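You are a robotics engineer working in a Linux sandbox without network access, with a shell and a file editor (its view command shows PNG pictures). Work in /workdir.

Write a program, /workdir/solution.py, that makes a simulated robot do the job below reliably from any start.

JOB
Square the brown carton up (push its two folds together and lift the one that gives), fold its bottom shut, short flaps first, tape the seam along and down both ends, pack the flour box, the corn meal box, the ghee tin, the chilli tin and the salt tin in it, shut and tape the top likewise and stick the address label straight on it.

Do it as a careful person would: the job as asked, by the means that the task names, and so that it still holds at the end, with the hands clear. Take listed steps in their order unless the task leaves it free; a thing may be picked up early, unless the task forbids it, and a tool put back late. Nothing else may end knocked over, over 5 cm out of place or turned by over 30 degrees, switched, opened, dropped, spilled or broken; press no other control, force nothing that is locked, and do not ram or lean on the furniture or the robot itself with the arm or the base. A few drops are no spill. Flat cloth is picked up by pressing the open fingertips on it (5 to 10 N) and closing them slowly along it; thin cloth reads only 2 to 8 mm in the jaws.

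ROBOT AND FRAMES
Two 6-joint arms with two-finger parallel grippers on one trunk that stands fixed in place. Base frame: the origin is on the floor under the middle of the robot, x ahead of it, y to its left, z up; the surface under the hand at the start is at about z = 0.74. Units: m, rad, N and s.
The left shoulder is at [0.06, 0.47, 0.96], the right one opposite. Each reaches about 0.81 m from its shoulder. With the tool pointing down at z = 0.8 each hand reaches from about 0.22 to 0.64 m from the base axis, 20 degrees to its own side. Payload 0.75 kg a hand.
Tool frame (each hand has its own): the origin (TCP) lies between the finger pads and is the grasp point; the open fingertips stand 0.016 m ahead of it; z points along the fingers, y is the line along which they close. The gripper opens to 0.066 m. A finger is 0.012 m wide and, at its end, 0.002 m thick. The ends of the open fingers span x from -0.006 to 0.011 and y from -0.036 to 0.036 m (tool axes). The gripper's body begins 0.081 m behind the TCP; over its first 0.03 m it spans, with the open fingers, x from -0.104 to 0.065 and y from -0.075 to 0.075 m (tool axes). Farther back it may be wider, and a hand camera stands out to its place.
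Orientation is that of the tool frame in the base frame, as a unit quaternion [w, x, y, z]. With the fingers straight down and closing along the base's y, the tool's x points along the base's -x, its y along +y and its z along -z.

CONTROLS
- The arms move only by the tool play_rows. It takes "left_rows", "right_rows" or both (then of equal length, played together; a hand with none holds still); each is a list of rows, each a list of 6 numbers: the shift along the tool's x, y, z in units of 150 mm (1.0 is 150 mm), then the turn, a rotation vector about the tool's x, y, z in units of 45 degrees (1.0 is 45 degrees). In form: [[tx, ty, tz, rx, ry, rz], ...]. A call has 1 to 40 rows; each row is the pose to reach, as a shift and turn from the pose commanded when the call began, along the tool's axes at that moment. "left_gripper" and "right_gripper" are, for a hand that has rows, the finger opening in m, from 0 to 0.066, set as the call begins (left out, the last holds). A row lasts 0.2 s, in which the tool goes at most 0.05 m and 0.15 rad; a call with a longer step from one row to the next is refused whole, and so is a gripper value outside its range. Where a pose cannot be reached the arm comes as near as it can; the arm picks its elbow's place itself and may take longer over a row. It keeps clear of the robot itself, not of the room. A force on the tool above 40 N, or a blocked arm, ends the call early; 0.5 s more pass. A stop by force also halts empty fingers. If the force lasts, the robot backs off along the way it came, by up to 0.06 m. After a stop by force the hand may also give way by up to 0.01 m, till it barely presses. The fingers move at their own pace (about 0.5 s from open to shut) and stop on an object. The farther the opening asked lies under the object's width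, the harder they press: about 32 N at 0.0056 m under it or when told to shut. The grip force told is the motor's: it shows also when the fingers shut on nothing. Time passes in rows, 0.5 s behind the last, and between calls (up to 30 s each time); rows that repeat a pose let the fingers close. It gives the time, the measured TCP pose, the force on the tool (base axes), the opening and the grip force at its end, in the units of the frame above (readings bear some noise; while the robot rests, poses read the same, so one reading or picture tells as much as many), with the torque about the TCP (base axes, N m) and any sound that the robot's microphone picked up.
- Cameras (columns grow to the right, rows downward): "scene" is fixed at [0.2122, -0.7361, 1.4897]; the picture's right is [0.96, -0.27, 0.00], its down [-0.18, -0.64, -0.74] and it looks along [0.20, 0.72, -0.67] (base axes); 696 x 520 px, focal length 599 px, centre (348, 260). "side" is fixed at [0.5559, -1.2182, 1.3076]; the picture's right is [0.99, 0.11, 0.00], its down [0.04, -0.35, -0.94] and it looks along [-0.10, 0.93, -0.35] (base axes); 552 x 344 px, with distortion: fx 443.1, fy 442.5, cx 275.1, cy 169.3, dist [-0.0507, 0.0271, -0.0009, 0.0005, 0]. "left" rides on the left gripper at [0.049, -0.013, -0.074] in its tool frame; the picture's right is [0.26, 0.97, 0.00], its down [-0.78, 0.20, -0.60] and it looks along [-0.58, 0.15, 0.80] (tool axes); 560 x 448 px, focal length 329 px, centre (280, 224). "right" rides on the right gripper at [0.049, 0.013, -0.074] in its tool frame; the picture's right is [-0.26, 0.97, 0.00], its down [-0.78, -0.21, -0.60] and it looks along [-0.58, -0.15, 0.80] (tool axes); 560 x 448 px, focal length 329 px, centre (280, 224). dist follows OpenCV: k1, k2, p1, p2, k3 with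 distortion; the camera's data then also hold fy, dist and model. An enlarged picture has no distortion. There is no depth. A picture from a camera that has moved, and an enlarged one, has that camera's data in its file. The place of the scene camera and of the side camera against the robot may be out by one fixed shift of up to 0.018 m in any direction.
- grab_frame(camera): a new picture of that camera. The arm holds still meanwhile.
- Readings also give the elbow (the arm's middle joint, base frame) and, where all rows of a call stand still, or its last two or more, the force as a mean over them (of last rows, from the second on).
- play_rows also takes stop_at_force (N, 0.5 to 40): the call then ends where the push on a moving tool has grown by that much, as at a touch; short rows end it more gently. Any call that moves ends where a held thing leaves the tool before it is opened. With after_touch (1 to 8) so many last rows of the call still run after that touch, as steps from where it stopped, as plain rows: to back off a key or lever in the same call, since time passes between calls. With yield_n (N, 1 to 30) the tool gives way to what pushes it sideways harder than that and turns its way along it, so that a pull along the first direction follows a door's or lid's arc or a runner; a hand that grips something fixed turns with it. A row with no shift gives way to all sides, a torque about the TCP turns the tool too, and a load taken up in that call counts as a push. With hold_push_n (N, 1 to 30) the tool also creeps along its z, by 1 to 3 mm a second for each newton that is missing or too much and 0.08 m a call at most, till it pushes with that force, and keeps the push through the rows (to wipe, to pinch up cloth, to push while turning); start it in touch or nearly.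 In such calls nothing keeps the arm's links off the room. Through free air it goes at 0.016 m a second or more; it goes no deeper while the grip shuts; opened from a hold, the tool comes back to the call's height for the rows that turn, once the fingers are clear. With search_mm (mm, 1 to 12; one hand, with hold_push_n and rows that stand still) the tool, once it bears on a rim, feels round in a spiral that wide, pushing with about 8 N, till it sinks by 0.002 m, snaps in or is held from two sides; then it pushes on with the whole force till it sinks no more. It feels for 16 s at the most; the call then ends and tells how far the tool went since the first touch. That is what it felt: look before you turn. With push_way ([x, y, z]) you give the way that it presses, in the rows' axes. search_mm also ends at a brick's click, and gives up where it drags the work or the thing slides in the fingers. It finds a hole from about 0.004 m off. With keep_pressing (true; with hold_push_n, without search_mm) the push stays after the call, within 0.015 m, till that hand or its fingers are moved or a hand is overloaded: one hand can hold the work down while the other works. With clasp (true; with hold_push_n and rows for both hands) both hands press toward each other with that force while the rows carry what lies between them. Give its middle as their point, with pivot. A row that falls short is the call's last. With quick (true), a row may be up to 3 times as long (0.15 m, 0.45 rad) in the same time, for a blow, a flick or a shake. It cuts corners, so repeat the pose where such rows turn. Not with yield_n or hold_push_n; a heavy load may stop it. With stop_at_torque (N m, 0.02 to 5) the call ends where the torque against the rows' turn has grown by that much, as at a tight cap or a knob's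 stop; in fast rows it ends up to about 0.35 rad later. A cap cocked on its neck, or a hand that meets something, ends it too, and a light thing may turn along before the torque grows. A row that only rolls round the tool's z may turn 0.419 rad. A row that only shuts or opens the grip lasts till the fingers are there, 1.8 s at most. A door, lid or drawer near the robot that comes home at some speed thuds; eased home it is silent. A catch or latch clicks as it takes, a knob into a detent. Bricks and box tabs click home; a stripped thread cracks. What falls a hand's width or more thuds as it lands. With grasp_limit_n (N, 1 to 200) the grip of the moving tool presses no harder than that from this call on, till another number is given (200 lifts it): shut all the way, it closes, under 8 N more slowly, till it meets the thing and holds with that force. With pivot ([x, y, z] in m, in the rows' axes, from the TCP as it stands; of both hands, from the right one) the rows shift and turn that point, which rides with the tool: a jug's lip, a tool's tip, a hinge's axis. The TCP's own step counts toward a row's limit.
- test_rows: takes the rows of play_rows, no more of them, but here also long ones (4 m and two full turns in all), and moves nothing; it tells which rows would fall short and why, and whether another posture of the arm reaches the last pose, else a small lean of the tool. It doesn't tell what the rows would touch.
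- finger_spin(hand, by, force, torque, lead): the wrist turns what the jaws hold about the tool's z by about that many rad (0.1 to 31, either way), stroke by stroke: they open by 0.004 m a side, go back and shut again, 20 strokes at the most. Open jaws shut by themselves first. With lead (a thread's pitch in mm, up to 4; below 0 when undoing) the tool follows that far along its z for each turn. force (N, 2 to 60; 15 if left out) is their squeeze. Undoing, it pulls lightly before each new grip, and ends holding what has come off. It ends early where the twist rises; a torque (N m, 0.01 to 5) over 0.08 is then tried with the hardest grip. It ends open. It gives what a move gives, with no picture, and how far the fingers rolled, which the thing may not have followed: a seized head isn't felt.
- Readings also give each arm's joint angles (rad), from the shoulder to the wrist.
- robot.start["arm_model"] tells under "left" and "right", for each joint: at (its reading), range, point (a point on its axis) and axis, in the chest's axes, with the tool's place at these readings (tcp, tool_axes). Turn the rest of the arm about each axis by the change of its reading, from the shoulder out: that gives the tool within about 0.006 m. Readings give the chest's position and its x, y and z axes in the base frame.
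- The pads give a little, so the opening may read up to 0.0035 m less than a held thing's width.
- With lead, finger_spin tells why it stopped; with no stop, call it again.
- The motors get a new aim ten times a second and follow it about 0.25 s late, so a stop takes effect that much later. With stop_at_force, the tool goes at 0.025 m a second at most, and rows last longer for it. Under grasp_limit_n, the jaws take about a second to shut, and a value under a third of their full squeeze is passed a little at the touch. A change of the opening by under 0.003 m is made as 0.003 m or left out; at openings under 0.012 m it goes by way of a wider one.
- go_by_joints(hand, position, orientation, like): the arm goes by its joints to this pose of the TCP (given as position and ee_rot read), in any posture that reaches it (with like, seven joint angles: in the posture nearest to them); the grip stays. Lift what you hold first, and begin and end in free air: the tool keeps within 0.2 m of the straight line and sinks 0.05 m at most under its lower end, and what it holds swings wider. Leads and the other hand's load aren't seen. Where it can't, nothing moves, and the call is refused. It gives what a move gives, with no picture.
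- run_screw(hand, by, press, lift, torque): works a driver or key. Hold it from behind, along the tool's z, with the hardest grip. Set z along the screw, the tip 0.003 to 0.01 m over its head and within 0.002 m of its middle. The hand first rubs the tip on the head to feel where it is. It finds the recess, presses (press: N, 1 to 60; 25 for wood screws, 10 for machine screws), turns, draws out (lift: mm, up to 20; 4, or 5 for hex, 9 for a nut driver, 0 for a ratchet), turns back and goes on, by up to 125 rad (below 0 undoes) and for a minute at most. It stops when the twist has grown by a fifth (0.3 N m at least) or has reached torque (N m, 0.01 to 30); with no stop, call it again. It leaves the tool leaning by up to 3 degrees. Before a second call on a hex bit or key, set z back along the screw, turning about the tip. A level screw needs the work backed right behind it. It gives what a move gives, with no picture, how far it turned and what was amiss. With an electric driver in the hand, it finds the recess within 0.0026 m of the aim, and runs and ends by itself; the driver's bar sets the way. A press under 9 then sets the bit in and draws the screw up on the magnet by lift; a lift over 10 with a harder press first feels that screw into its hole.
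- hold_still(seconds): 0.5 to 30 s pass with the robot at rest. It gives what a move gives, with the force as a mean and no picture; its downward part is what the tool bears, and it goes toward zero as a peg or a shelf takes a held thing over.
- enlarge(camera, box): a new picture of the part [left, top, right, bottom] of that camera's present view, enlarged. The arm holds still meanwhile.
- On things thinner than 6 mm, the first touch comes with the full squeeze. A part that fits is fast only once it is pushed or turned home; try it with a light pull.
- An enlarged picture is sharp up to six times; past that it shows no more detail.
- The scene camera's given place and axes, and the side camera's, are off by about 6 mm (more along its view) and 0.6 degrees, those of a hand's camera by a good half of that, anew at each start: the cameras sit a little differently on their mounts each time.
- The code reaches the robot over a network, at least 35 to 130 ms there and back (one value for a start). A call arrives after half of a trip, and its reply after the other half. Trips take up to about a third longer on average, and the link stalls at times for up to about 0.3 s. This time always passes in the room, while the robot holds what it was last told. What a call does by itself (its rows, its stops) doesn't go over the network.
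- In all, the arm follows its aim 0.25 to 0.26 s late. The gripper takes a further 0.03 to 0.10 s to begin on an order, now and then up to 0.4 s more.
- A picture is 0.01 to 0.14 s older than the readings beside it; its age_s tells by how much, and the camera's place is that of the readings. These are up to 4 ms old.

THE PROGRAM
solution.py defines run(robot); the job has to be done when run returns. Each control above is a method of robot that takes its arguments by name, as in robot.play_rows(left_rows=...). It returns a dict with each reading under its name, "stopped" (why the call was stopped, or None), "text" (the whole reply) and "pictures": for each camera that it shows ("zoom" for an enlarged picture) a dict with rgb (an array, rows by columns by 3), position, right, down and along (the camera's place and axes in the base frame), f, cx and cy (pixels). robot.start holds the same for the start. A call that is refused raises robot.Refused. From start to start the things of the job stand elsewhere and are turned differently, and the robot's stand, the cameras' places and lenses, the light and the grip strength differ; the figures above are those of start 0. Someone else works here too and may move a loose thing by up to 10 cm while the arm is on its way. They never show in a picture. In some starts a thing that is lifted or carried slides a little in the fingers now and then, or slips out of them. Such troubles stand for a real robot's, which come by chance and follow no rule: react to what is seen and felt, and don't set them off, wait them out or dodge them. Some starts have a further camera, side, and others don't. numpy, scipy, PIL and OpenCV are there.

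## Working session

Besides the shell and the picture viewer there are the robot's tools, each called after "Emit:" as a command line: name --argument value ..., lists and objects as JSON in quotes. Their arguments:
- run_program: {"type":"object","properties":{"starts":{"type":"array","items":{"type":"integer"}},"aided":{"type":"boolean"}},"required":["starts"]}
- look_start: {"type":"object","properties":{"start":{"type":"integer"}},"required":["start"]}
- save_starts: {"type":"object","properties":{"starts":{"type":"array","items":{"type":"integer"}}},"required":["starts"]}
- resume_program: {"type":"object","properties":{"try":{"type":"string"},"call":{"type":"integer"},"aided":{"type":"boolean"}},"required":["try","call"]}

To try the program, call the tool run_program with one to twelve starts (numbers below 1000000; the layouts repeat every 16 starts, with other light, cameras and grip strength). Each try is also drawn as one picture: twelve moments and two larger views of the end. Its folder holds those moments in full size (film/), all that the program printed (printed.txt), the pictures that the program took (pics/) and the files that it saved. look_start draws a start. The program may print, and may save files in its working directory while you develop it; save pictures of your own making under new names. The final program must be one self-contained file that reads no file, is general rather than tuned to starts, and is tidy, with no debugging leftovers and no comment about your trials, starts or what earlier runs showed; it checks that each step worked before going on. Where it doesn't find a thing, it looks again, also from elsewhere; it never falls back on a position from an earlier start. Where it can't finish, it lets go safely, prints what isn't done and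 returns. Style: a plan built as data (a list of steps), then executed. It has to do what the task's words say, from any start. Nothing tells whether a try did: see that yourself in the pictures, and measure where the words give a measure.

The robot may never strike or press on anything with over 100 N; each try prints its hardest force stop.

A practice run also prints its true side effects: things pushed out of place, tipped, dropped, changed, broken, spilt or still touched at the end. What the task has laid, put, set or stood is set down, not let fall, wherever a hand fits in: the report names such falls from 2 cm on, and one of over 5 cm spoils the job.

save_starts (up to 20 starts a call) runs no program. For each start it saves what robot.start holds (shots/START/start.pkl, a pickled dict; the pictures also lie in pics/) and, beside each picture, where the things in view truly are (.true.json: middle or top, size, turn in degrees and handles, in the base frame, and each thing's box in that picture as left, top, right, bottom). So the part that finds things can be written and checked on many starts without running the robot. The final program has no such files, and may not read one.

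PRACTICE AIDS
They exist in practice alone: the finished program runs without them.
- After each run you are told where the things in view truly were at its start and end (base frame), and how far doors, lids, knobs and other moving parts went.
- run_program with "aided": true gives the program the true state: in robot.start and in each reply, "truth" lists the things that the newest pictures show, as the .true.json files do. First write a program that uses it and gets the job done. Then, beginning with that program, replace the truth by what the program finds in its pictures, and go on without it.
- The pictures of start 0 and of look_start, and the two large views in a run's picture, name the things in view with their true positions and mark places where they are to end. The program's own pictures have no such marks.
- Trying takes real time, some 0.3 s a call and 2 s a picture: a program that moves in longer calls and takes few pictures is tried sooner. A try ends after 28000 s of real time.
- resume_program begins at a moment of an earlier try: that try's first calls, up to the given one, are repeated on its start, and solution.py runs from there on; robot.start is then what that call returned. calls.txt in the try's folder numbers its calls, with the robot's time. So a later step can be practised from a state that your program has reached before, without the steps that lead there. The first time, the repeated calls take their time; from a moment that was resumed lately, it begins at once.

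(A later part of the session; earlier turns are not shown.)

Emit:
run_program --starts '[13,0,2,6,7,11,12,14]' --aided true

```text
start 13: the program ran to its end; ended at 583 s after 298 calls; force stops 0; side effects: none; picture: runs/101_start13/film.png
truly, at the start (base frame, m): brown carton middle [0.486, 0.102, 0.742], turned -93.0 degrees; flour box middle [0.455, 0.362, 0.761], turned -10.0 degrees; brown carton inside top [0.441, 0.105, 0.818], turned -93.0 degrees; corn meal box middle [0.603, 0.507, 0.761], turned -128.0 degrees; ghee tin middle [0.462, 0.255, 0.761], turned 110.0 degrees; chilli tin middle [0.333, 0.277, 0.758], turned 100.0 degrees; salt tin middle [0.327, 0.361, 0.758], turned 57.0 degrees; address label middle [0.602, -0.427, 0.815], turned -113.0 degrees; brown carton back bottom flap middle [0.388, -0.042, 0.751], turned to 0.0 degrees (shut 90.0, open 0.0); brown carton right bottom flap middle [0.39, -0.073, 0.744], turned to -0.0 degrees (shut 90.0, open 0.0); brown carton front bottom flap middle [0.397, 0.107, 0.742], turned to 0.0 degrees (shut 90.0, open 0.0); brown carton left bottom flap middle [0.403, 0.137, 0.748], turned to 0.0 degrees (shut 90.0, open 0.0); brown carton back wall middle [0.477, -0.048, 0.751], turned to 178.0 degrees (shut 90.0, open 0.0); brown carton right wall middle [0.475, -0.078, 0.744], turned to 2.0 degrees (shut 90.0, open 0.0); brown carton left wall middle [0.487, 0.132, 0.748], turned to 2.0 degrees (shut 90.0, open 0.0); brown carton back top flap middle [0.565, -0.053, 0.751], turned to 0.0 degrees (shut 90.0, open 0.0)
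truly, at the end (base frame, m): brown carton middle [0.337, -0.088, 0.866], turned -26.0 degrees; flour box middle [0.455, 0.362, 0.761], turned -10.0 degrees; brown carton inside top [0.371, -0.02, 0.911], turned -26.0 degrees; corn meal box middle [0.603, 0.507, 0.761], turned -128.0 degrees; ghee tin middle [0.558, 0.301, 0.761], turned 111.0 degrees; chilli tin middle [0.37, 0.446, 0.758], turned 101.0 degrees; salt tin middle [0.327, 0.361, 0.758], turned 57.0 degrees; address label middle [0.602, -0.427, 0.815], turned -113.0 degrees; brown carton front bottom flap middle [0.35, -0.061, 0.94], turned to 53.2 degrees (shut 90.0, open 0.0); brown carton back bottom flap middle [0.391, 0.022, 0.94], turned to 53.3 degrees (shut 90.0, open 0.0); brown carton left bottom flap middle [0.309, 0.011, 0.914], turned to 89.1 degrees (shut 90.0, open 0.0); brown carton left wall middle [0.275, 0.028, 0.866], turned to 90.0 degrees (shut 90.0, open 0.0); brown carton right bottom flap middle [0.432, -0.05, 0.913], turned to 90.2 degrees (shut 90.0, open 0.0); brown carton back wall middle [0.404, 0.05, 0.866], turned to 90.0 degrees (shut 90.0, open 0.0); brown carton right wall middle [0.467, -0.066, 0.866], turned to 90.0 degrees (shut 90.0, open 0.0); brown carton front top flap middle [0.337, -0.088, 0.778], turned to 1.5 degrees (shut 90.0, open 0.0)
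truly, parts that move: brown carton back bottom flap turns from 90 (shut) to 0 (open) degrees: 0 at the start, -2.1 to 90.3 on the way, 53.3 at the end; brown carton right bottom flap turns from 90 (shut) to 0 (open) degrees: -0 at the start, -0 to 149.9 on the way, 90.2 at the end; brown carton front bottom flap turns from 90 (shut) to 0 (open) degrees: 0 at the start, 0 to 90.3 on the way, 53.2 at the end; brown carton left bottom flap turns from 90 (shut) to 0 (open) degrees: 0 at the start, 0 to 147.5 on the way, 89.1 at the end; brown carton back wall turns from 90 (shut) to 0 (open) degrees: 178 at the start, 45 to 178 on the way, 90 at the end; brown carton right wall turns from 90 (shut) to 0 (open) degrees: 2 at the start, 2 to 135 on the way, 90 at the end; brown carton left wall turns from 90 (shut) to 0 (open) degrees: 2 at the start, 2 to 99.4 on the way, 90 at the end; brown carton back top flap turns from 90 (shut) to 0 (open) degrees: 0 at the start, 0 to 1.7 on the way, 1.7 at the end
EXC ['carry_out'] it did not come out right

start 0: the program ran to its end; ended at 571 s after 275 calls; force stops 0; side effects: none; picture: runs/101_start0/film.png
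truly, at the start (base frame, m): brown carton middle [0.462, 0.106, 0.742], turned -84.0 degrees; flour box middle [0.452, 0.278, 0.761], turned -101.0 degrees; brown carton inside top [0.418, 0.102, 0.818], turned -84.0 degrees; corn meal box middle [0.575, 0.474, 0.761], turned -98.0 degrees; ghee tin middle [0.455, 0.432, 0.761], turned 67.0 degrees; chilli tin middle [0.633, 0.324, 0.758], turned 168.0 degrees; salt tin middle [0.328, 0.259, 0.758], turned -134.0 degrees; address label middle [0.528, -0.42, 0.815], turned -88.0 degrees; brown carton back bottom flap middle [0.39, -0.052, 0.751], turned to 0.0 degrees (shut 90.0, open 0.0); brown carton front bottom flap middle [0.374, 0.097, 0.742], turned to 0.0 degrees (shut 90.0, open 0.0); brown carton left bottom flap middle [0.375, 0.127, 0.748], turned to 0.0 degrees (shut 90.0, open 0.0); brown carton right bottom flap middle [0.397, -0.082, 0.744], turned to -0.0 degrees (shut 90.0, open 0.0); brown carton back wall middle [0.478, -0.043, 0.751], turned to 178.0 degrees (shut 90.0, open 0.0); brown carton left wall middle [0.459, 0.136, 0.748], turned to 2.0 degrees (shut 90.0, open 0.0); brown carton back top flap middle [0.567, -0.033, 0.751], turned to 0.0 degrees (shut 90.0, open 0.0); brown carton front top flap middle [0.551, 0.116, 0.742], turned to 0.0 degrees (shut 90.0, open 0.0)
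truly, at the end (base frame, m): brown carton middle [0.331, -0.075, 0.866], turned -26.0 degrees; flour box middle [0.342, 0.38, 0.761], turned -100.0 degrees; brown carton inside top [0.365, -0.006, 0.911], turned -26.0 degrees; corn meal box middle [0.575, 0.474, 0.761], turned -98.0 degrees; ghee tin middle [0.455, 0.432, 0.761], turned 67.0 degrees; chilli tin middle [0.633, 0.324, 0.758], turned 168.0 degrees; salt tin middle [0.511, 0.338, 0.758], turned -135.0 degrees; address label middle [0.528, -0.42, 0.815], turned -88.0 degrees; brown carton left bottom flap middle [0.305, 0.022, 0.913], turned to 90.2 degrees (shut 90.0, open 0.0); brown carton front bottom flap middle [0.348, -0.04, 0.917], turned to 90.3 degrees (shut 90.0, open 0.0); brown carton back bottom flap middle [0.387, 0.026, 0.917], turned to 90.3 degrees (shut 90.0, open 0.0); brown carton left wall middle [0.272, 0.04, 0.866], turned to 87.4 degrees (shut 90.0, open 0.0); brown carton back wall middle [0.404, 0.061, 0.866], turned to 92.6 degrees (shut 90.0, open 0.0); brown carton right bottom flap middle [0.43, -0.036, 0.913], turned to 90.0 degrees (shut 90.0, open 0.0); brown carton right wall middle [0.464, -0.054, 0.866], turned to 87.4 degrees (shut 90.0, open 0.0); brown carton front top flap middle [0.332, -0.074, 0.778], turned to 1.5 degrees (shut 90.0, open 0.0)
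truly, parts that move: brown carton back bottom flap turns from 90 (shut) to 0 (open) degrees: 0 at the start, -2.1 to 90.3 on the way, 90.3 at the end; brown carton front bottom flap turns from 90 (shut) to 0 (open) degrees: 0 at the start, -1.3 to 90.3 on the way, 90.3 at the end; brown carton left bottom flap turns from 90 (shut) to 0 (open) degrees: 0 at the start, 0 to 148.9 on the way, 90.2 at the end; brown carton right bottom flap turns from 90 (shut) to 0 (open) degrees: -0 at the start, -0 to 146.5 on the way, 90 at the end; brown carton back wall turns from 90 (shut) to 0 (open) degrees: 178 at the start, 45 to 178 on the way, 92.6 at the end; brown carton left wall turns from 90 (shut) to 0 (open) degrees: 2 at the start, 2 to 99.2 on the way, 87.4 at the end; brown carton back top flap turns from 90 (shut) to 0 (open) degrees: 0 at the start, 0 to 1.2 on the way, 0.9 at the end; brown carton front top flap turns from 90 (shut) to 0 (open) degrees: 0 at the start, 0 to 1.5 on the way, 1.5 at the end
EXC ['carry_out'] it did not come out right

start 2: the program ran to its end; ended at 561 s after 261 calls; force stops 0; side effects: none; picture: runs/101_start2/film.png
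truly, at the start (base frame, m): brown carton middle [0.37, 0.205, 0.742], turned -90.0 degrees; flour box middle [0.495, 0.374, 0.761], turned 74.0 degrees; brown carton inside top [0.325, 0.205, 0.818], turned -90.0 degrees; corn meal box middle [0.442, 0.542, 0.761], turned -91.0 degrees; ghee tin middle [0.342, 0.431, 0.761], turned 68.0 degrees; chilli tin middle [0.23, 0.383, 0.758], turned -97.0 degrees; salt tin middle [0.267, 0.513, 0.758], turned -13.0 degrees; address label middle [0.475, -0.31, 0.815], turned -90.0 degrees; brown carton back bottom flap middle [0.281, 0.055, 0.751], turned to 0.0 degrees (shut 90.0, open 0.0); brown carton back wall middle [0.37, 0.055, 0.751], turned to 178.0 degrees (shut 90.0, open 0.0); brown carton right wall middle [0.37, 0.025, 0.744], turned to 2.0 degrees (shut 90.0, open 0.0); brown carton front bottom flap middle [0.281, 0.205, 0.742], turned to 0.0 degrees (shut 90.0, open 0.0); brown carton back top flap middle [0.459, 0.055, 0.751], turned to 0.0 degrees (shut 90.0, open 0.0); brown carton left bottom flap middle [0.285, 0.235, 0.748], turned to 0.0 degrees (shut 90.0, open 0.0); brown carton left wall middle [0.37, 0.235, 0.748], turned to 2.0 degrees (shut 90.0, open 0.0); red tape gun middle [0.384, -0.151, 0.769], turned 10.0 degrees
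truly, at the end (base frame, m): brown carton middle [0.309, -0.022, 0.866], turned -26.0 degrees; flour box middle [0.495, 0.374, 0.761], turned 74.0 degrees; brown carton inside top [0.343, 0.047, 0.911], turned -26.0 degrees; corn meal box middle [0.442, 0.542, 0.761], turned -91.0 degrees; ghee tin middle [0.342, 0.431, 0.761], turned 68.0 degrees; chilli tin middle [0.23, 0.383, 0.758], turned -97.0 degrees; salt tin middle [0.267, 0.513, 0.758], turned -13.0 degrees; address label middle [0.475, -0.31, 0.815], turned -90.0 degrees; brown carton front bottom flap middle [0.326, 0.012, 0.918], turned to 88.5 degrees (shut 90.0, open 0.0); brown carton left bottom flap middle [0.281, 0.076, 0.913], turned to 90.0 degrees (shut 90.0, open 0.0); brown carton back bottom flap middle [0.36, 0.081, 0.917], turned to 90.3 degrees (shut 90.0, open 0.0); brown carton left wall middle [0.247, 0.093, 0.866], turned to 89.7 degrees (shut 90.0, open 0.0); brown carton back wall middle [0.376, 0.116, 0.866], turned to 90.3 degrees (shut 90.0, open 0.0); brown carton right bottom flap middle [0.405, 0.017, 0.913], turned to 90.0 degrees (shut 90.0, open 0.0); brown carton right wall middle [0.439, 0.0, 0.866], turned to 89.7 degrees (shut 90.0, open 0.0); brown carton front top flap middle [0.31, -0.021, 0.778], turned to 1.7 degrees (shut 90.0, open 0.0)
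truly, parts that move: brown carton back bottom flap turns from 90 (shut) to 0 (open) degrees: 0 at the start, -2 to 90.6 on the way, 90.3 at the end; brown carton back wall turns from 90 (shut) to 0 (open) degrees: 178 at the start, 45 to 178 on the way, 90.3 at the end; brown carton right wall turns from 90 (shut) to 0 (open) degrees: 2 at the start, 2 to 135 on the way, 89.7 at the end; brown carton front bottom flap turns from 90 (shut) to 0 (open) degrees: 0 at the start, 0 to 90.6 on the way, 88.5 at the end; brown carton back top flap turns from 90 (shut) to 0 (open) degrees: 0 at the start, 0 to 0.7 on the way, 0.7 at the end; brown carton left bottom flap turns from 90 (shut) to 0 (open) degrees: 0 at the start, 0 to 148.6 on the way, 90 at the end; brown carton left wall turns from 90 (shut) to 0 (open) degrees: 2 at the start, 2 to 95.9 on the way, 89.7 at the end; brown carton left top flap turns from 90 (shut) to 0 (open) degrees: 0 at the start, 0 to 0 on the way, 0 at the end
EXC ['carry_out'] it did not come out right

start 6: the program ran to its end; ended at 638 s after 296 calls; force stops 0; side effects: none; picture: runs/101_start6/film.png
truly, at the start (base frame, m): brown carton middle [0.46, 0.141, 0.742], turned -104.0 degrees; flour box middle [0.626, 0.404, 0.761], turned -100.0 degrees; brown carton inside top [0.417, 0.152, 0.818], turned -104.0 degrees; corn meal box middle [0.265, 0.304, 0.761], turned -10.0 degrees; ghee tin middle [0.525, 0.344, 0.761], turned 0.0 degrees; chilli tin middle [0.314, 0.462, 0.758], turned 159.0 degrees; salt tin middle [0.403, 0.332, 0.758], turned 148.0 degrees; address label middle [0.644, -0.371, 0.815], turned -96.0 degrees; brown carton back bottom flap middle [0.338, 0.017, 0.751],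 turned to 0.0 degrees (shut 90.0, open 0.0); brown carton right bottom flap middle [0.335, -0.013, 0.744], turned to -0.0 degrees (shut 90.0, open 0.0); brown carton back wall middle [0.424, -0.004, 0.751], turned to 178.0 degrees (shut 90.0, open 0.0); brown carton right wall middle [0.417, -0.034, 0.744], turned to 2.0 degrees (shut 90.0, open 0.0); brown carton front bottom flap middle [0.374, 0.163, 0.742], turned to 0.0 degrees (shut 90.0, open 0.0); brown carton left bottom flap middle [0.385, 0.191, 0.748], turned to 0.0 degrees (shut 90.0, open 0.0); brown carton back top flap middle [0.511, -0.025, 0.751], turned to 0.0 degrees (shut 90.0, open 0.0); brown carton right top flap middle [0.5, -0.054, 0.744], turned to -0.0 degrees (shut 90.0, open 0.0)
truly, at the end (base frame, m): brown carton middle [0.311, -0.061, 0.866], turned -25.0 degrees; flour box middle [0.626, 0.404, 0.761], turned -100.0 degrees; brown carton inside top [0.344, 0.009, 0.911], turned -25.0 degrees; corn meal box middle [0.435, 0.493, 0.761], turned -11.0 degrees; ghee tin middle [0.525, 0.344, 0.761], turned 0.0 degrees; chilli tin middle [0.314, 0.462, 0.758], turned 159.0 degrees; salt tin middle [0.393, 0.371, 0.758], turned 149.0 degrees; address label middle [0.644, -0.371, 0.815], turned -96.0 degrees; brown carton front bottom flap middle [0.327, -0.026, 0.917], turned to 90.2 degrees (shut 90.0, open 0.0); brown carton left bottom flap middle [0.284, 0.035, 0.913], turned to 90.6 degrees (shut 90.0, open 0.0); brown carton back bottom flap middle [0.366, 0.041, 0.917], turned to 90.3 degrees (shut 90.0, open 0.0); brown carton left wall middle [0.25, 0.053, 0.866], turned to 87.4 degrees (shut 90.0, open 0.0); brown carton back wall middle [0.382, 0.076, 0.866], turned to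 92.6 degrees (shut 90.0, open 0.0); brown carton right bottom flap middle [0.41, -0.02, 0.913], turned to 90.1 degrees (shut 90.0, open 0.0); brown carton right wall middle [0.444, -0.038, 0.866], turned to 87.4 degrees (shut 90.0, open 0.0); brown carton front top flap middle [0.312, -0.06, 0.778], turned to 0.8 degrees (shut 90.0, open 0.0)
truly, parts that move: brown carton back bottom flap turns from 90 (shut) to 0 (open) degrees: 0 at the start, -2 to 90.4 on the way, 90.3 at the end; brown carton right bottom flap turns from 90 (shut) to 0 (open) degrees: -0 at the start, -0 to 147 on the way, 90.1 at the end; brown carton back wall turns from 90 (shut) to 0 (open) degrees: 178 at the start, 45 to 178 on the way, 92.6 at the end; brown carton right wall turns from 90 (shut) to 0 (open) degrees: 2 at the start, 2 to 135 on the way, 87.4 at the end; brown carton front bottom flap turns from 90 (shut) to 0 (open) degrees: 0 at the start, 0 to 90.3 on the way, 90.2 at the end; brown carton left bottom flap turns from 90 (shut) to 0 (open) degrees: 0 at the start, 0 to 150.2 on the way, 90.6 at the end; brown carton back top flap turns from 90 (shut) to 0 (open) degrees: 0 at the start, 0 to 1.2 on the way, 1.2 at the end; brown carton right top flap turns from 90 (shut) to 0 (open) degrees: -0 at the start, -0 to -0 on the way, -0 at the end
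EXC ['carry_out'] it did not come out right

start 7: the program ran to its end; ended at 505 s after 250 calls; force stops 0; side effects: none; picture: runs/101_start7/film.png
truly, at the start (base frame, m): brown carton middle [0.419, 0.132, 0.742], turned -109.0 degrees; flour box middle [0.393, 0.371, 0.761], turned 1.0 degrees; brown carton inside top [0.377, 0.146, 0.818], turned -109.0 degrees; corn meal box middle [0.541, 0.351, 0.761], turned -175.0 degrees; ghee tin middle [0.291, 0.327, 0.761], turned 85.0 degrees; chilli tin middle [0.242, 0.409, 0.758], turned -69.0 degrees; salt tin middle [0.341, 0.53, 0.758], turned 84.0 degrees; address label middle [0.422, -0.469, 0.815], turned -67.0 degrees; brown carton back bottom flap middle [0.286, 0.019, 0.751], turned to 0.0 degrees (shut 90.0, open 0.0); brown carton right bottom flap middle [0.28, -0.011, 0.744], turned to -0.0 degrees (shut 90.0, open 0.0); brown carton back wall middle [0.37, -0.01, 0.751], turned to 178.0 degrees (shut 90.0, open 0.0); brown carton front bottom flap middle [0.335, 0.161, 0.742], turned to 0.0 degrees (shut 90.0, open 0.0); brown carton left bottom flap middle [0.349, 0.188, 0.748], turned to 0.0 degrees (shut 90.0, open 0.0); brown carton back top flap middle [0.454, -0.039, 0.751], turned to 0.0 degrees (shut 90.0, open 0.0); brown carton right top flap middle [0.44, -0.066, 0.744], turned to -0.0 degrees (shut 90.0, open 0.0); brown carton left wall middle [0.429, 0.16, 0.748], turned to 2.0 degrees (shut 90.0, open 0.0)
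truly, at the end (base frame, m): brown carton middle [0.324, -0.075, 0.866], turned -26.0 degrees; flour box middle [0.393, 0.371, 0.761], turned 1.0 degrees; corn meal box middle [0.541, 0.351, 0.761], turned -175.0 degrees; ghee tin middle [0.291, 0.327, 0.761], turned 85.0 degrees; chilli tin middle [0.242, 0.409, 0.758], turned -69.0 degrees; salt tin middle [0.341, 0.53, 0.758], turned 84.0 degrees; address label middle [0.422, -0.469, 0.815], turned -67.0 degrees; brown carton front bottom flap middle [0.337, -0.047, 0.94], turned to 53.2 degrees (shut 90.0, open 0.0); brown carton back bottom flap middle [0.384, 0.033, 0.94], turned to 53.3 degrees (shut 90.0, open 0.0); brown carton left bottom flap middle [0.298, 0.021, 0.913], turned to 90.1 degrees (shut 90.0, open 0.0); brown carton left wall middle [0.265, 0.04, 0.866], turned to 87.4 degrees (shut 90.0, open 0.0); brown carton right bottom flap middle [0.423, -0.036, 0.914], turned to 89.5 degrees (shut 90.0, open 0.0); brown carton back wall middle [0.397, 0.06, 0.866], turned to 92.6 degrees (shut 90.0, open 0.0); brown carton right wall middle [0.457, -0.054, 0.866], turned to 87.4 degrees (shut 90.0, open 0.0); brown carton front top flap middle [0.325, -0.074, 0.778], turned to 1.7 degrees (shut 90.0, open 0.0); red tape gun middle [0.39, -0.264, 0.769], turned 5.0 degrees
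truly, parts that move: brown carton back bottom flap turns from 90 (shut) to 0 (open) degrees: 0 at the start, -2 to 90.3 on the way, 53.3 at the end; brown carton right bottom flap turns from 90 (shut) to 0 (open) degrees: -0 at the start, -0 to 147.2 on the way, 89.5 at the end; brown carton back wall turns from 90 (shut) to 0 (open) degrees: 178 at the start, 45 to 178 on the way, 92.6 at the end; brown carton front bottom flap turns from 90 (shut) to 0 (open) degrees: 0 at the start, 0 to 90.3 on the way, 53.2 at the end; brown carton left bottom flap turns from 90 (shut) to 0 (open) degrees: 0 at the start, 0 to 149.4 on the way, 90.1 at the end; brown carton back top flap turns from 90 (shut) to 0 (open) degrees: 0 at the start, -0.2 to 0.9 on the way, -0.2 at the end; brown carton right top flap turns from 90 (shut) to 0 (open) degrees: -0 at the start, -0 to -0 on the way, 0 at the end; brown carton left wall turns from 90 (shut) to 0 (open) degrees: 2 at the start, 2 to 103.5 on the way, 87.4 at the end
EXC ['carry_out'] it did not come out right

start 11: the program ran to its end; ended at 370 s after 167 calls; force stops 0; side effects: none; picture: runs/101_start11/film.png
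truly, at the start (base frame, m): brown carton middle [0.469, 0.183, 0.742], turned -81.0 degrees; flour box middle [0.587, 0.405, 0.761], turned 154.0 degrees; brown carton inside top [0.425, 0.177, 0.818], turned -81.0 degrees; corn meal box middle [0.614, 0.587, 0.761], turned 156.0 degrees; ghee tin middle [0.444, 0.489, 0.761], turned -97.0 degrees; chilli tin middle [0.46, 0.574, 0.758], turned 103.0 degrees; salt tin middle [0.392, 0.374, 0.758], turned 94.0 degrees; address label middle [0.637, -0.327, 0.815], turned -85.0 degrees; brown carton back bottom flap middle [0.404, 0.022, 0.751], turned to 0.0 degrees (shut 90.0, open 0.0); brown carton right bottom flap middle [0.412, -0.007, 0.744], turned to -0.0 degrees (shut 90.0, open 0.0); brown carton front bottom flap middle [0.382, 0.17, 0.742], turned to 0.0 degrees (shut 90.0, open 0.0); brown carton left bottom flap middle [0.381, 0.2, 0.748], turned to 0.0 degrees (shut 90.0, open 0.0); brown carton back wall middle [0.492, 0.035, 0.751], turned to 178.0 degrees (shut 90.0, open 0.0); brown carton right wall middle [0.496, 0.005, 0.744], turned to 2.0 degrees (shut 90.0, open 0.0); brown carton left wall middle [0.465, 0.213, 0.748], turned to 2.0 degrees (shut 90.0, open 0.0); brown carton back top flap middle [0.58, 0.049, 0.751], turned to 0.0 degrees (shut 90.0, open 0.0)
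truly, at the end (base frame, m): brown carton middle [0.338, -0.079, 0.866], turned -25.0 degrees; flour box middle [0.587, 0.405, 0.761], turned 154.0 degrees; brown carton inside top [0.37, -0.009, 0.911], turned -25.0 degrees; corn meal box middle [0.614, 0.587, 0.761], turned 156.0 degrees; ghee tin middle [0.444, 0.489, 0.761], turned -97.0 degrees; chilli tin middle [0.46, 0.574, 0.758], turned 103.0 degrees; salt tin middle [0.392, 0.374, 0.758], turned 94.0 degrees; address label middle [0.637, -0.327, 0.815], turned -85.0 degrees; brown carton right wall middle [0.47, -0.056, 0.866], turned to 87.6 degrees (shut 90.0, open 0.0); brown carton right bottom flap middle [0.436, -0.038, 0.914], turned to 88.7 degrees (shut 90.0, open 0.0); red tape gun middle [0.617, -0.162, 0.769], turned -1.0 degrees; brown carton front bottom flap middle [0.351, -0.051, 0.94], turned to 52.6 degrees (shut 90.0, open 0.0); brown carton back bottom flap middle [0.396, 0.03, 0.94], turned to 52.6 degrees (shut 90.0, open 0.0); brown carton left bottom flap middle [0.31, 0.017, 0.914], turned to 88.7 degrees (shut 90.0, open 0.0); brown carton right top flap middle [0.47, -0.056, 0.782], turned to 0.0 degrees (shut 90.0, open 0.0); label feeder middle [0.663, -0.325, 0.777], turned -85.0 degrees
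truly, parts that move: brown carton back bottom flap turns from 90 (shut) to 0 (open) degrees: 0 at the start, -2.1 to 90.3 on the way, 52.6 at the end; brown carton right bottom flap turns from 90 (shut) to 0 (open) degrees: -0 at the start, -0 to 145.3 on the way, 88.7 at the end; brown carton front bottom flap turns from 90 (shut) to 0 (open) degrees: 0 at the start, 0 to 90.3 on the way, 52.6 at the end; brown carton left bottom flap turns from 90 (shut) to 0 (open) degrees: 0 at the start, 0 to 145.8 on the way, 88.7 at the end; brown carton back wall turns from 90 (shut) to 0 (open) degrees: 178 at the start, 45 to 178 on the way, 92.4 at the end; brown carton right wall turns from 90 (shut) to 0 (open) degrees: 2 at the start, 2 to 135 on the way, 87.6 at the end; brown carton left wall turns from 90 (shut) to 0 (open) degrees: 2 at the start, 2 to 98.2 on the way, 87.6 at the end; brown carton back top flap turns from 90 (shut) to 0 (open) degrees: 0 at the start, 0 to 2.1 on the way, 0.6 at the end
EXC ['carry_out', 'tape_bottom', 'tape', 'take_gun', 'ready'] the right arm cannot reach its work

start 12: the program ran to its end; ended at 651 s after 307 calls; force stops 0; side effects: none; picture: runs/101_start12/film.png
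truly, at the start (base frame, m): brown carton middle [0.478, 0.088, 0.742], turned -170.0 degrees; flour box middle [0.501, 0.315, 0.761], turned -61.0 degrees; brown carton inside top [0.47, 0.132, 0.818], turned -170.0 degrees; corn meal box middle [0.394, 0.485, 0.761], turned 35.0 degrees; ghee tin middle [0.35, 0.37, 0.761], turned 138.0 degrees; chilli tin middle [0.609, 0.354, 0.758], turned -66.0 degrees; salt tin middle [0.268, 0.235, 0.758], turned 142.0 degrees; address label middle [0.428, -0.421, 0.815], turned -100.0 degrees; label feeder middle [0.454, -0.425, 0.777], turned -100.0 degrees; brown carton front bottom flap middle [0.462, 0.175, 0.742], turned to 0.0 degrees (shut 90.0, open 0.0); brown carton left bottom flap middle [0.492, 0.177, 0.748], turned to 0.0 degrees (shut 90.0, open 0.0); brown carton back bottom flap middle [0.314, 0.149, 0.751], turned to 0.0 degrees (shut 90.0, open 0.0); brown carton left wall middle [0.508, 0.093, 0.748], turned to 2.0 degrees (shut 90.0, open 0.0); red tape gun middle [0.515, -0.269, 0.769], turned -1.0 degrees; brown carton back wall middle [0.33, 0.061, 0.751], turned to 178.0 degrees (shut 90.0, open 0.0)
truly, at the end (base frame, m): brown carton middle [0.32, -0.079, 0.866], turned -25.0 degrees; flour box middle [0.55, 0.465, 0.761], turned -60.0 degrees; brown carton inside top [0.353, -0.01, 0.911], turned -25.0 degrees; corn meal box middle [0.394, 0.485, 0.761], turned 35.0 degrees; ghee tin middle [0.35, 0.37, 0.761], turned 138.0 degrees; chilli tin middle [0.609, 0.354, 0.758], turned -66.0 degrees; salt tin middle [0.452, 0.351, 0.758], turned 143.0 degrees; address label middle [0.428, -0.421, 0.815], turned -100.0 degrees; brown carton front bottom flap middle [0.333, -0.052, 0.94],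 turned to 52.9 degrees (shut 90.0, open 0.0); brown carton back bottom flap middle [0.376, 0.031, 0.94], turned to 53.3 degrees (shut 90.0, open 0.0); brown carton left bottom flap middle [0.292, 0.018, 0.914], turned to 88.2 degrees (shut 90.0, open 0.0); brown carton left wall middle [0.258, 0.036, 0.866], turned to 88.6 degrees (shut 90.0, open 0.0); brown carton right bottom flap middle [0.417, -0.039, 0.914], turned to 88.2 degrees (shut 90.0, open 0.0); brown carton back wall middle [0.389, 0.058, 0.866], turned to 91.4 degrees (shut 90.0, open 0.0); brown carton right wall middle [0.451, -0.056, 0.866], turned to 88.6 degrees (shut 90.0, open 0.0); brown carton front top flap middle [0.32, -0.078, 0.778], turned to 1.8 degrees (shut 90.0, open 0.0)
truly, parts that move: brown carton front bottom flap turns from 90 (shut) to 0 (open) degrees: 0 at the start, 0 to 90.3 on the way, 52.9 at the end; brown carton left bottom flap turns from 90 (shut) to 0 (open) degrees: 0 at the start, 0 to 144.7 on the way, 88.2 at the end; brown carton back bottom flap turns from 90 (shut) to 0 (open) degrees: 0 at the start, -1.9 to 90.4 on the way, 53.3 at the end; brown carton left wall turns from 90 (shut) to 0 (open) degrees: 2 at the start, 2 to 97.9 on the way, 88.6 at the end; brown carton back wall turns from 90 (shut) to 0 (open) degrees: 178 at the start, 45 to 178 on the way, 91.4 at the end; brown carton back top flap turns from 90 (shut) to 0 (open) degrees: 0 at the start, -0.5 to 1.7 on the way, -0.5 at the end; brown carton right top flap turns from 90 (shut) to 0 (open) degrees: -0 at the start, -0.1 to -0 on the way, 0 at the end; brown carton front top flap turns from 90 (shut) to 0 (open) degrees: 0 at the start, 0 to 1.8 on the way, 1.8 at the end
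EXC ['carry_out'] it did not come out right

start 14: the program ran to its end; ended at 540 s after 265 calls; force stops 1, the hardest at 40 N; side effects: kit carton left is still touched; picture: runs/101_start14/film.png
truly, at the start (base frame, m): brown carton middle [0.52, 0.205, 0.742], turned -90.0 degrees; flour box middle [0.652, 0.369, 0.761], turned -37.0 degrees; brown carton inside top [0.475, 0.205, 0.818], turned -90.0 degrees; corn meal box middle [0.653, 0.546, 0.761], turned 9.0 degrees; ghee tin middle [0.374, 0.515, 0.761], turned 85.0 degrees; chilli tin middle [0.564, 0.565, 0.758], turned 38.0 degrees; salt tin middle [0.346, 0.404, 0.758], turned 89.0 degrees; address label middle [0.625, -0.31, 0.815], turned -90.0 degrees; brown carton back bottom flap middle [0.431, 0.055, 0.751], turned to 0.0 degrees (shut 90.0, open 0.0); brown carton right bottom flap middle [0.435, 0.025, 0.744], turned to -0.0 degrees (shut 90.0, open 0.0); brown carton back wall middle [0.52, 0.055, 0.751], turned to 178.0 degrees (shut 90.0, open 0.0); brown carton front bottom flap middle [0.431, 0.205, 0.742], turned to 0.0 degrees (shut 90.0, open 0.0); brown carton right wall middle [0.52, 0.025, 0.744], turned to 2.0 degrees (shut 90.0, open 0.0); brown carton left bottom flap middle [0.435, 0.235, 0.748], turned to 0.0 degrees (shut 90.0, open 0.0); red tape gun middle [0.534, -0.151, 0.769], turned 10.0 degrees; brown carton left wall middle [0.52, 0.235, 0.748], turned to 2.0 degrees (shut 90.0, open 0.0)
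truly, at the end (base frame, m): brown carton middle [0.274, -0.038, 0.862], turned -18.0 degrees; flour box middle [0.563, 0.408, 0.761], turned -38.0 degrees; brown carton inside top [0.293, 0.035, 0.909], turned -18.0 degrees; corn meal box middle [0.653, 0.546, 0.761], turned 9.0 degrees; ghee tin middle [0.374, 0.515, 0.761], turned 85.0 degrees; chilli tin middle [0.564, 0.565, 0.758], turned 38.0 degrees; salt tin middle [0.346, 0.404, 0.758], turned 89.0 degrees; address label middle [0.625, -0.31, 0.815], turned -90.0 degrees; brown carton front bottom flap middle [0.28, -0.002, 0.915], turned to 88.8 degrees (shut 90.0, open 0.0); brown carton back bottom flap middle [0.303, 0.072, 0.916], turned to 90.2 degrees (shut 90.0, open 0.0); brown carton right bottom flap middle [0.357, 0.014, 0.918], turned to 89.9 degrees (shut 90.0, open 0.0); brown carton back wall middle [0.32, 0.108, 0.867], turned to 89.7 degrees (shut 90.0, open 0.0); brown carton left bottom flap middle [0.227, 0.057, 0.905], turned to 89.9 degrees (shut 90.0, open 0.0); brown carton right wall middle [0.398, 0.002, 0.875], turned to 90.3 degrees (shut 90.0, open 0.0); brown carton left wall middle [0.196, 0.068, 0.854], turned to 90.3 degrees (shut 90.0, open 0.0); brown carton front top flap middle [0.283, -0.038, 0.774], turned to 1.0 degrees (shut 90.0, open 0.0)
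truly, parts that move: brown carton back bottom flap turns from 90 (shut) to 0 (open) degrees: 0 at the start, -2 to 90.4 on the way, 90.2 at the end; brown carton right bottom flap turns from 90 (shut) to 0 (open) degrees: -0 at the start, -0 to 143.7 on the way, 89.9 at the end; brown carton back wall turns from 90 (shut) to 0 (open) degrees: 178 at the start, 45 to 178 on the way, 89.7 at the end; brown carton front bottom flap turns from 90 (shut) to 0 (open) degrees: 0 at the start, 0 to 90.4 on the way, 88.8 at the end; brown carton right wall turns from 90 (shut) to 0 (open) degrees: 2 at the start, 2 to 135 on the way, 90.3 at the end; brown carton left bottom flap turns from 90 (shut) to 0 (open) degrees: 0 at the start, 0 to 143.1 on the way, 89.9 at the end; brown carton left wall turns from 90 (shut) to 0 (open) degrees: 2 at the start, 2 to 98 on the way, 90.3 at the end; brown carton left top flap turns from 90 (shut) to 0 (open) degrees: 0 at the start, 0 to 0 on the way, -0 at the end
EXC ['carry_out', 'tape_bottom', 'measure_box', 'measure'] the carton could not be measured
```

```bash
cd /workdir/dev; ls; cat j3.py
```

```text
b
c1.py
core.py
dbg.py
dr
dry.py
dryhook.py
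ed.py
j0.py
j1.py
j2.py
j3.py
j4.py
j5.py
lg
mk.sh
mont.py
off.py
old
p1.py
plan.py
poses.py
recal.py
topv.py
ut.py
v1.py
v2.py
v3.py
v4.py
v5.py
v6.py
vis.py
vt.py


# ---------------------------------------------------------------- tape

def take_gun(job, then):
    """Take the tape gun by its handle, in a posture that suits the poses then, and lift it."""
    R = job.R
    for _ in range(6):
        F = seek(job, "tape gun")
        T = shifted(F, 0.029 * UP) @ ON_HANDLE
        job.ready(R, [shifted(T, 0.2 * UP), backed(T, 0.06), T, shifted(T, 0.28 * UP)] + then)
        job.move({R: backed(T, 0.06)}, grips={R: 0.055})
        F = track("tape gun", job.view(R), F)
        if F is not None:
            job.spots["tape gun"], G = F, shifted(F, 0.029 * UP)
            if job.gun_home is None or not job.has_gun and apart(G, job.gun_home)[0] > 0.05:
                job.gun_home = G
            T = G @ ON_HANDLE
            job.settle(R)
            job.move({R: [backed(T, 0.04), T]}, step=0.012)
            job.move({}, grips={R: 0}, rest=6, grasp_limit_n=11)
            brief("shut", "R", False); check_gun(job, ON_HANDLE)  #D
            if holds_gun(job):
                job.has_gun = True
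                grip_gun(job, SAGGED)
                if not job.move({R: shifted(T, 0.28 * UP)}, step=0.02) and holds_gun(job):
                    job.move({}, grips={R: 0}, rest=3, grasp_limit_n=200)
                    log("      grip force", job.last["right_gripper_force"])  #D
                    R.trim = np.zeros(3)
                    check_gun(job, SAGGED)  #D
                    return
                R.hold(None)
        job.move({}, grips={R: 0.066}, rest=2)
        job.move({R: shifted(T, 0.28 * UP)})
    raise Trouble("the tape gun could not be picked up")


def holds_gun(job):
    return 0.017 < job.R.gap < 0.027


def grip_gun(job, H):
    """Note that the right hand is at H in the gun's frame."""
    job.grip = H
    job.R.hold(4.0, at(inv(H), [0.025, 0, -0.004]), at(inv(H), ROLLER))


def put_gun_back(job):
    """Lay the gun down where it was taken: its head touches first, and the handle turns back in the fingers."""
    R, T = job.R, job.gun_home @ ON_HANDLE
    R.trim = np.zeros(3)
    job.move({R: [shifted(T, 0.28 * UP - 0.03 * Y), shifted(T, 0.12 * UP)]})
    job.settle(R)
    job.move({R: shifted(T, 0.02 * UP)}, step=0.012)
    R.hold(None)
    job.move({R: T}, step=0.006, rest=1)
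    brief("gun down", "R", False); check_gun(job, ON_HANDLE)  #D
    job.move({}, grips={R: 0.045}, rest=2)
    job.move({R: [shifted(T, 0.05 * UP), shifted(T, 0.25 * UP)]})
    job.move({}, grips={R: 0.066})
    job.spots["tape gun"], job.has_gun = shifted(job.gun_home, -0.029 * UP), False
    check_spot(job, "tape gun")  #D


# Each stroke: the gun's places (see gun_at), then its push along the seam and upward (N).
UP_THE_FAR_END = [
    ([(-0.1216, -0.055, -4)], 2, 0), ([(-0.1216, -0.055, -4)] * 3, 7, 0), ([(-0.1216, -0.04, -4)], 7, 1), ([(-0.1216, -0.01, -4)], 7, 1),
    ([(-0.122, -0.002, 2)], 5, 2), ([(-0.125, 0.01, 8), (-0.118, 0.022, 15)], 1, 3), ([(-0.105, 0.022, 16), (-0.095, 0.016, 16)], 1, -3),
    ([(-0.045, 0.016, 12)], 0, -7)]
DOWN_THE_NEAR_END = [
    ([(0, 0.016, 16), (0.06, 0.016, 24), (0.10, 0.016, 32)], 0, -7), ([(0.115, 0.014, 42, 8, -0.008), (0.128, 0.01, 52, 8, -0.008)], 0, -3.5),
    ([(0.128, -0.004, 58, 13, -0.01)], -2, -1), ([(0.122, 0, 58, 13, -0.013)], -7, -1), ([(0.122, -0.045, 58, 13, -0.013)], -7, -1),
    ([(0.14, -0.04, 58, 13)], 0, 0)]


def roll_on(job, top, strokes):
    B, R = job.box, job.R
    for places, along, up in strokes:
        if job.move({R: [B @ gun_at(top, *place) @ job.grip for place in places]}, pushes={R: along * B[:3, 0] + up * UP}, step=0.008):
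            raise Trouble("the tape gun was stopped on its way")
        check_roller(job, top, places[-1])  #D


def tape(job, top):
    """Hold the long flaps down with the left hand and run the gun up the far end, along the seam and down the near end."""
    L, R = job.L, job.R
    box = watch_box(job, job.views[0])
    take_gun(job, [job.box @ gun_at(top, *place) @ SAGGED for place in [BEFORE_THE_FAR_END] + GUN_PLACES])
    B = box()
    job.ready(L, [B @ over_seam(top, 0.1), B @ over_seam(top, 0)])
    job.move({L: B @ over_seam(top, 0.07)}, grips={L: 0.066})
    job.settle(L)
    job.move({L: B @ over_seam(top, 0.013)}, pushes={L: -8 * UP}, step=0.01)
    job.move({}, grips={L: 0.035}, pushes={L: -8 * UP}, rest=1)
    job.move({L: B @ over_seam(top, 0.004)}, pushes={L: -18 * UP}, step=0.01, rest=1)
    brief("pressed", "L"); check_box(job)  #D
    job.move({R: B @ gun_at(top, *BEFORE_THE_FAR_END) @ job.grip})
    check_gun(job, SAGGED)  #D
    job.move({R: [B @ gun_at(top, s, z, -4) @ job.grip for s, z in ((-0.15, -0.02), (-0.14, -0.055))]}, step=0.02)
    job.settle(R)
    job.listen()
    roll_on(job, top, UP_THE_FAR_END[:4])
    job.anchored = "rip" in job.listen().split("snap")[-1]
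    roll_on(job, top, UP_THE_FAR_END[4:])
    job.move({L: B @ over_seam(top, 0.01)}, rest=1)
    job.move({L: [B @ over_seam(top, 0.03, 0.06), B @ over_seam(top, 0.07, 0.12), B @ shifted(over_seam(top, 0.08, 0.12), -0.16 * Y)]})
    job.ready(L, [B @ shifted(beside_seam(top, 0.06), -0.04 * Y), B @ beside_seam(top, 0)])
    job.move({L: B @ beside_seam(top, 0.03)}, grips={L: 0.05})
    job.move({L: B @ beside_seam(top, 0.004)}, pushes={L: -14 * UP}, step=0.01)
    brief("beside", "L"); check_box(job)  #D
    roll_on(job, top, DOWN_THE_NEAR_END)
    job.move({R: [shifted(R.aim, 0.13 * B[:3, 1] + 0.02 * UP), shifted(R.aim, 0.2 * B[:3, 1] + 0.15 * UP)]}, step=0.02)
    brief("away", "R"); check_gun(job, SAGGED)  #D
    job.move({L: B @ beside_seam(top, 0.01)})
    job.move({L: [B @ beside_seam(top, 0.05), B @ shifted(beside_seam(top, 0.1), -0.1 * Y)]}, grips={L: 0.066})
    put_gun_back(job)


def strip_shows(job, points, normal):
    """The share of these points of the box at which the last pictures show tape, redder than the board to either side."""
    seen = np.zeros(len(points), bool)
    for view in job.views:
        if (at(inv(job.box), view.camera[:3, 3]) - points[0]) @ normal > 0.05:
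            left, middle, right = (view.sample(view.warm, view.pixels(at(job.box, points + aside * Y))) for aside in (-0.052, 0, 0.052))
            seen |= middle > np.maximum(left, right) + 0.1
    return seen.mean()


def taped(job):
    """Whether the tape was heard to take at the far end, and is seen on the seam and down the near end."""
    top = LOW if job.upright else HIGH
    seam = [strip_shows(job, np.linspace([-0.095, y, top], [0.095, y, top], 20), UP) for y in (-0.008, 0.008)]
    end = strip_shows(job, np.linspace([0.1086, 0, top - 0.01], [0.1086, 0, top - 0.03], 8), X)
    log("   taped?", job.anchored, seam, end, job.flaps.round())  #D
    return job.anchored and min(seam) > 0.8 and end > 0.6 and job.flaps[:2].min() > 75


def tape_bottom(job):
    tape(job, HIGH)
    measure_box(job, job.box, 90, 90)


def tape_top(job):
    shift_full_box(job, "top", TAPING[LOW])
    tape(job, LOW)
    measure_box(job, job.box, 90, 90)
```

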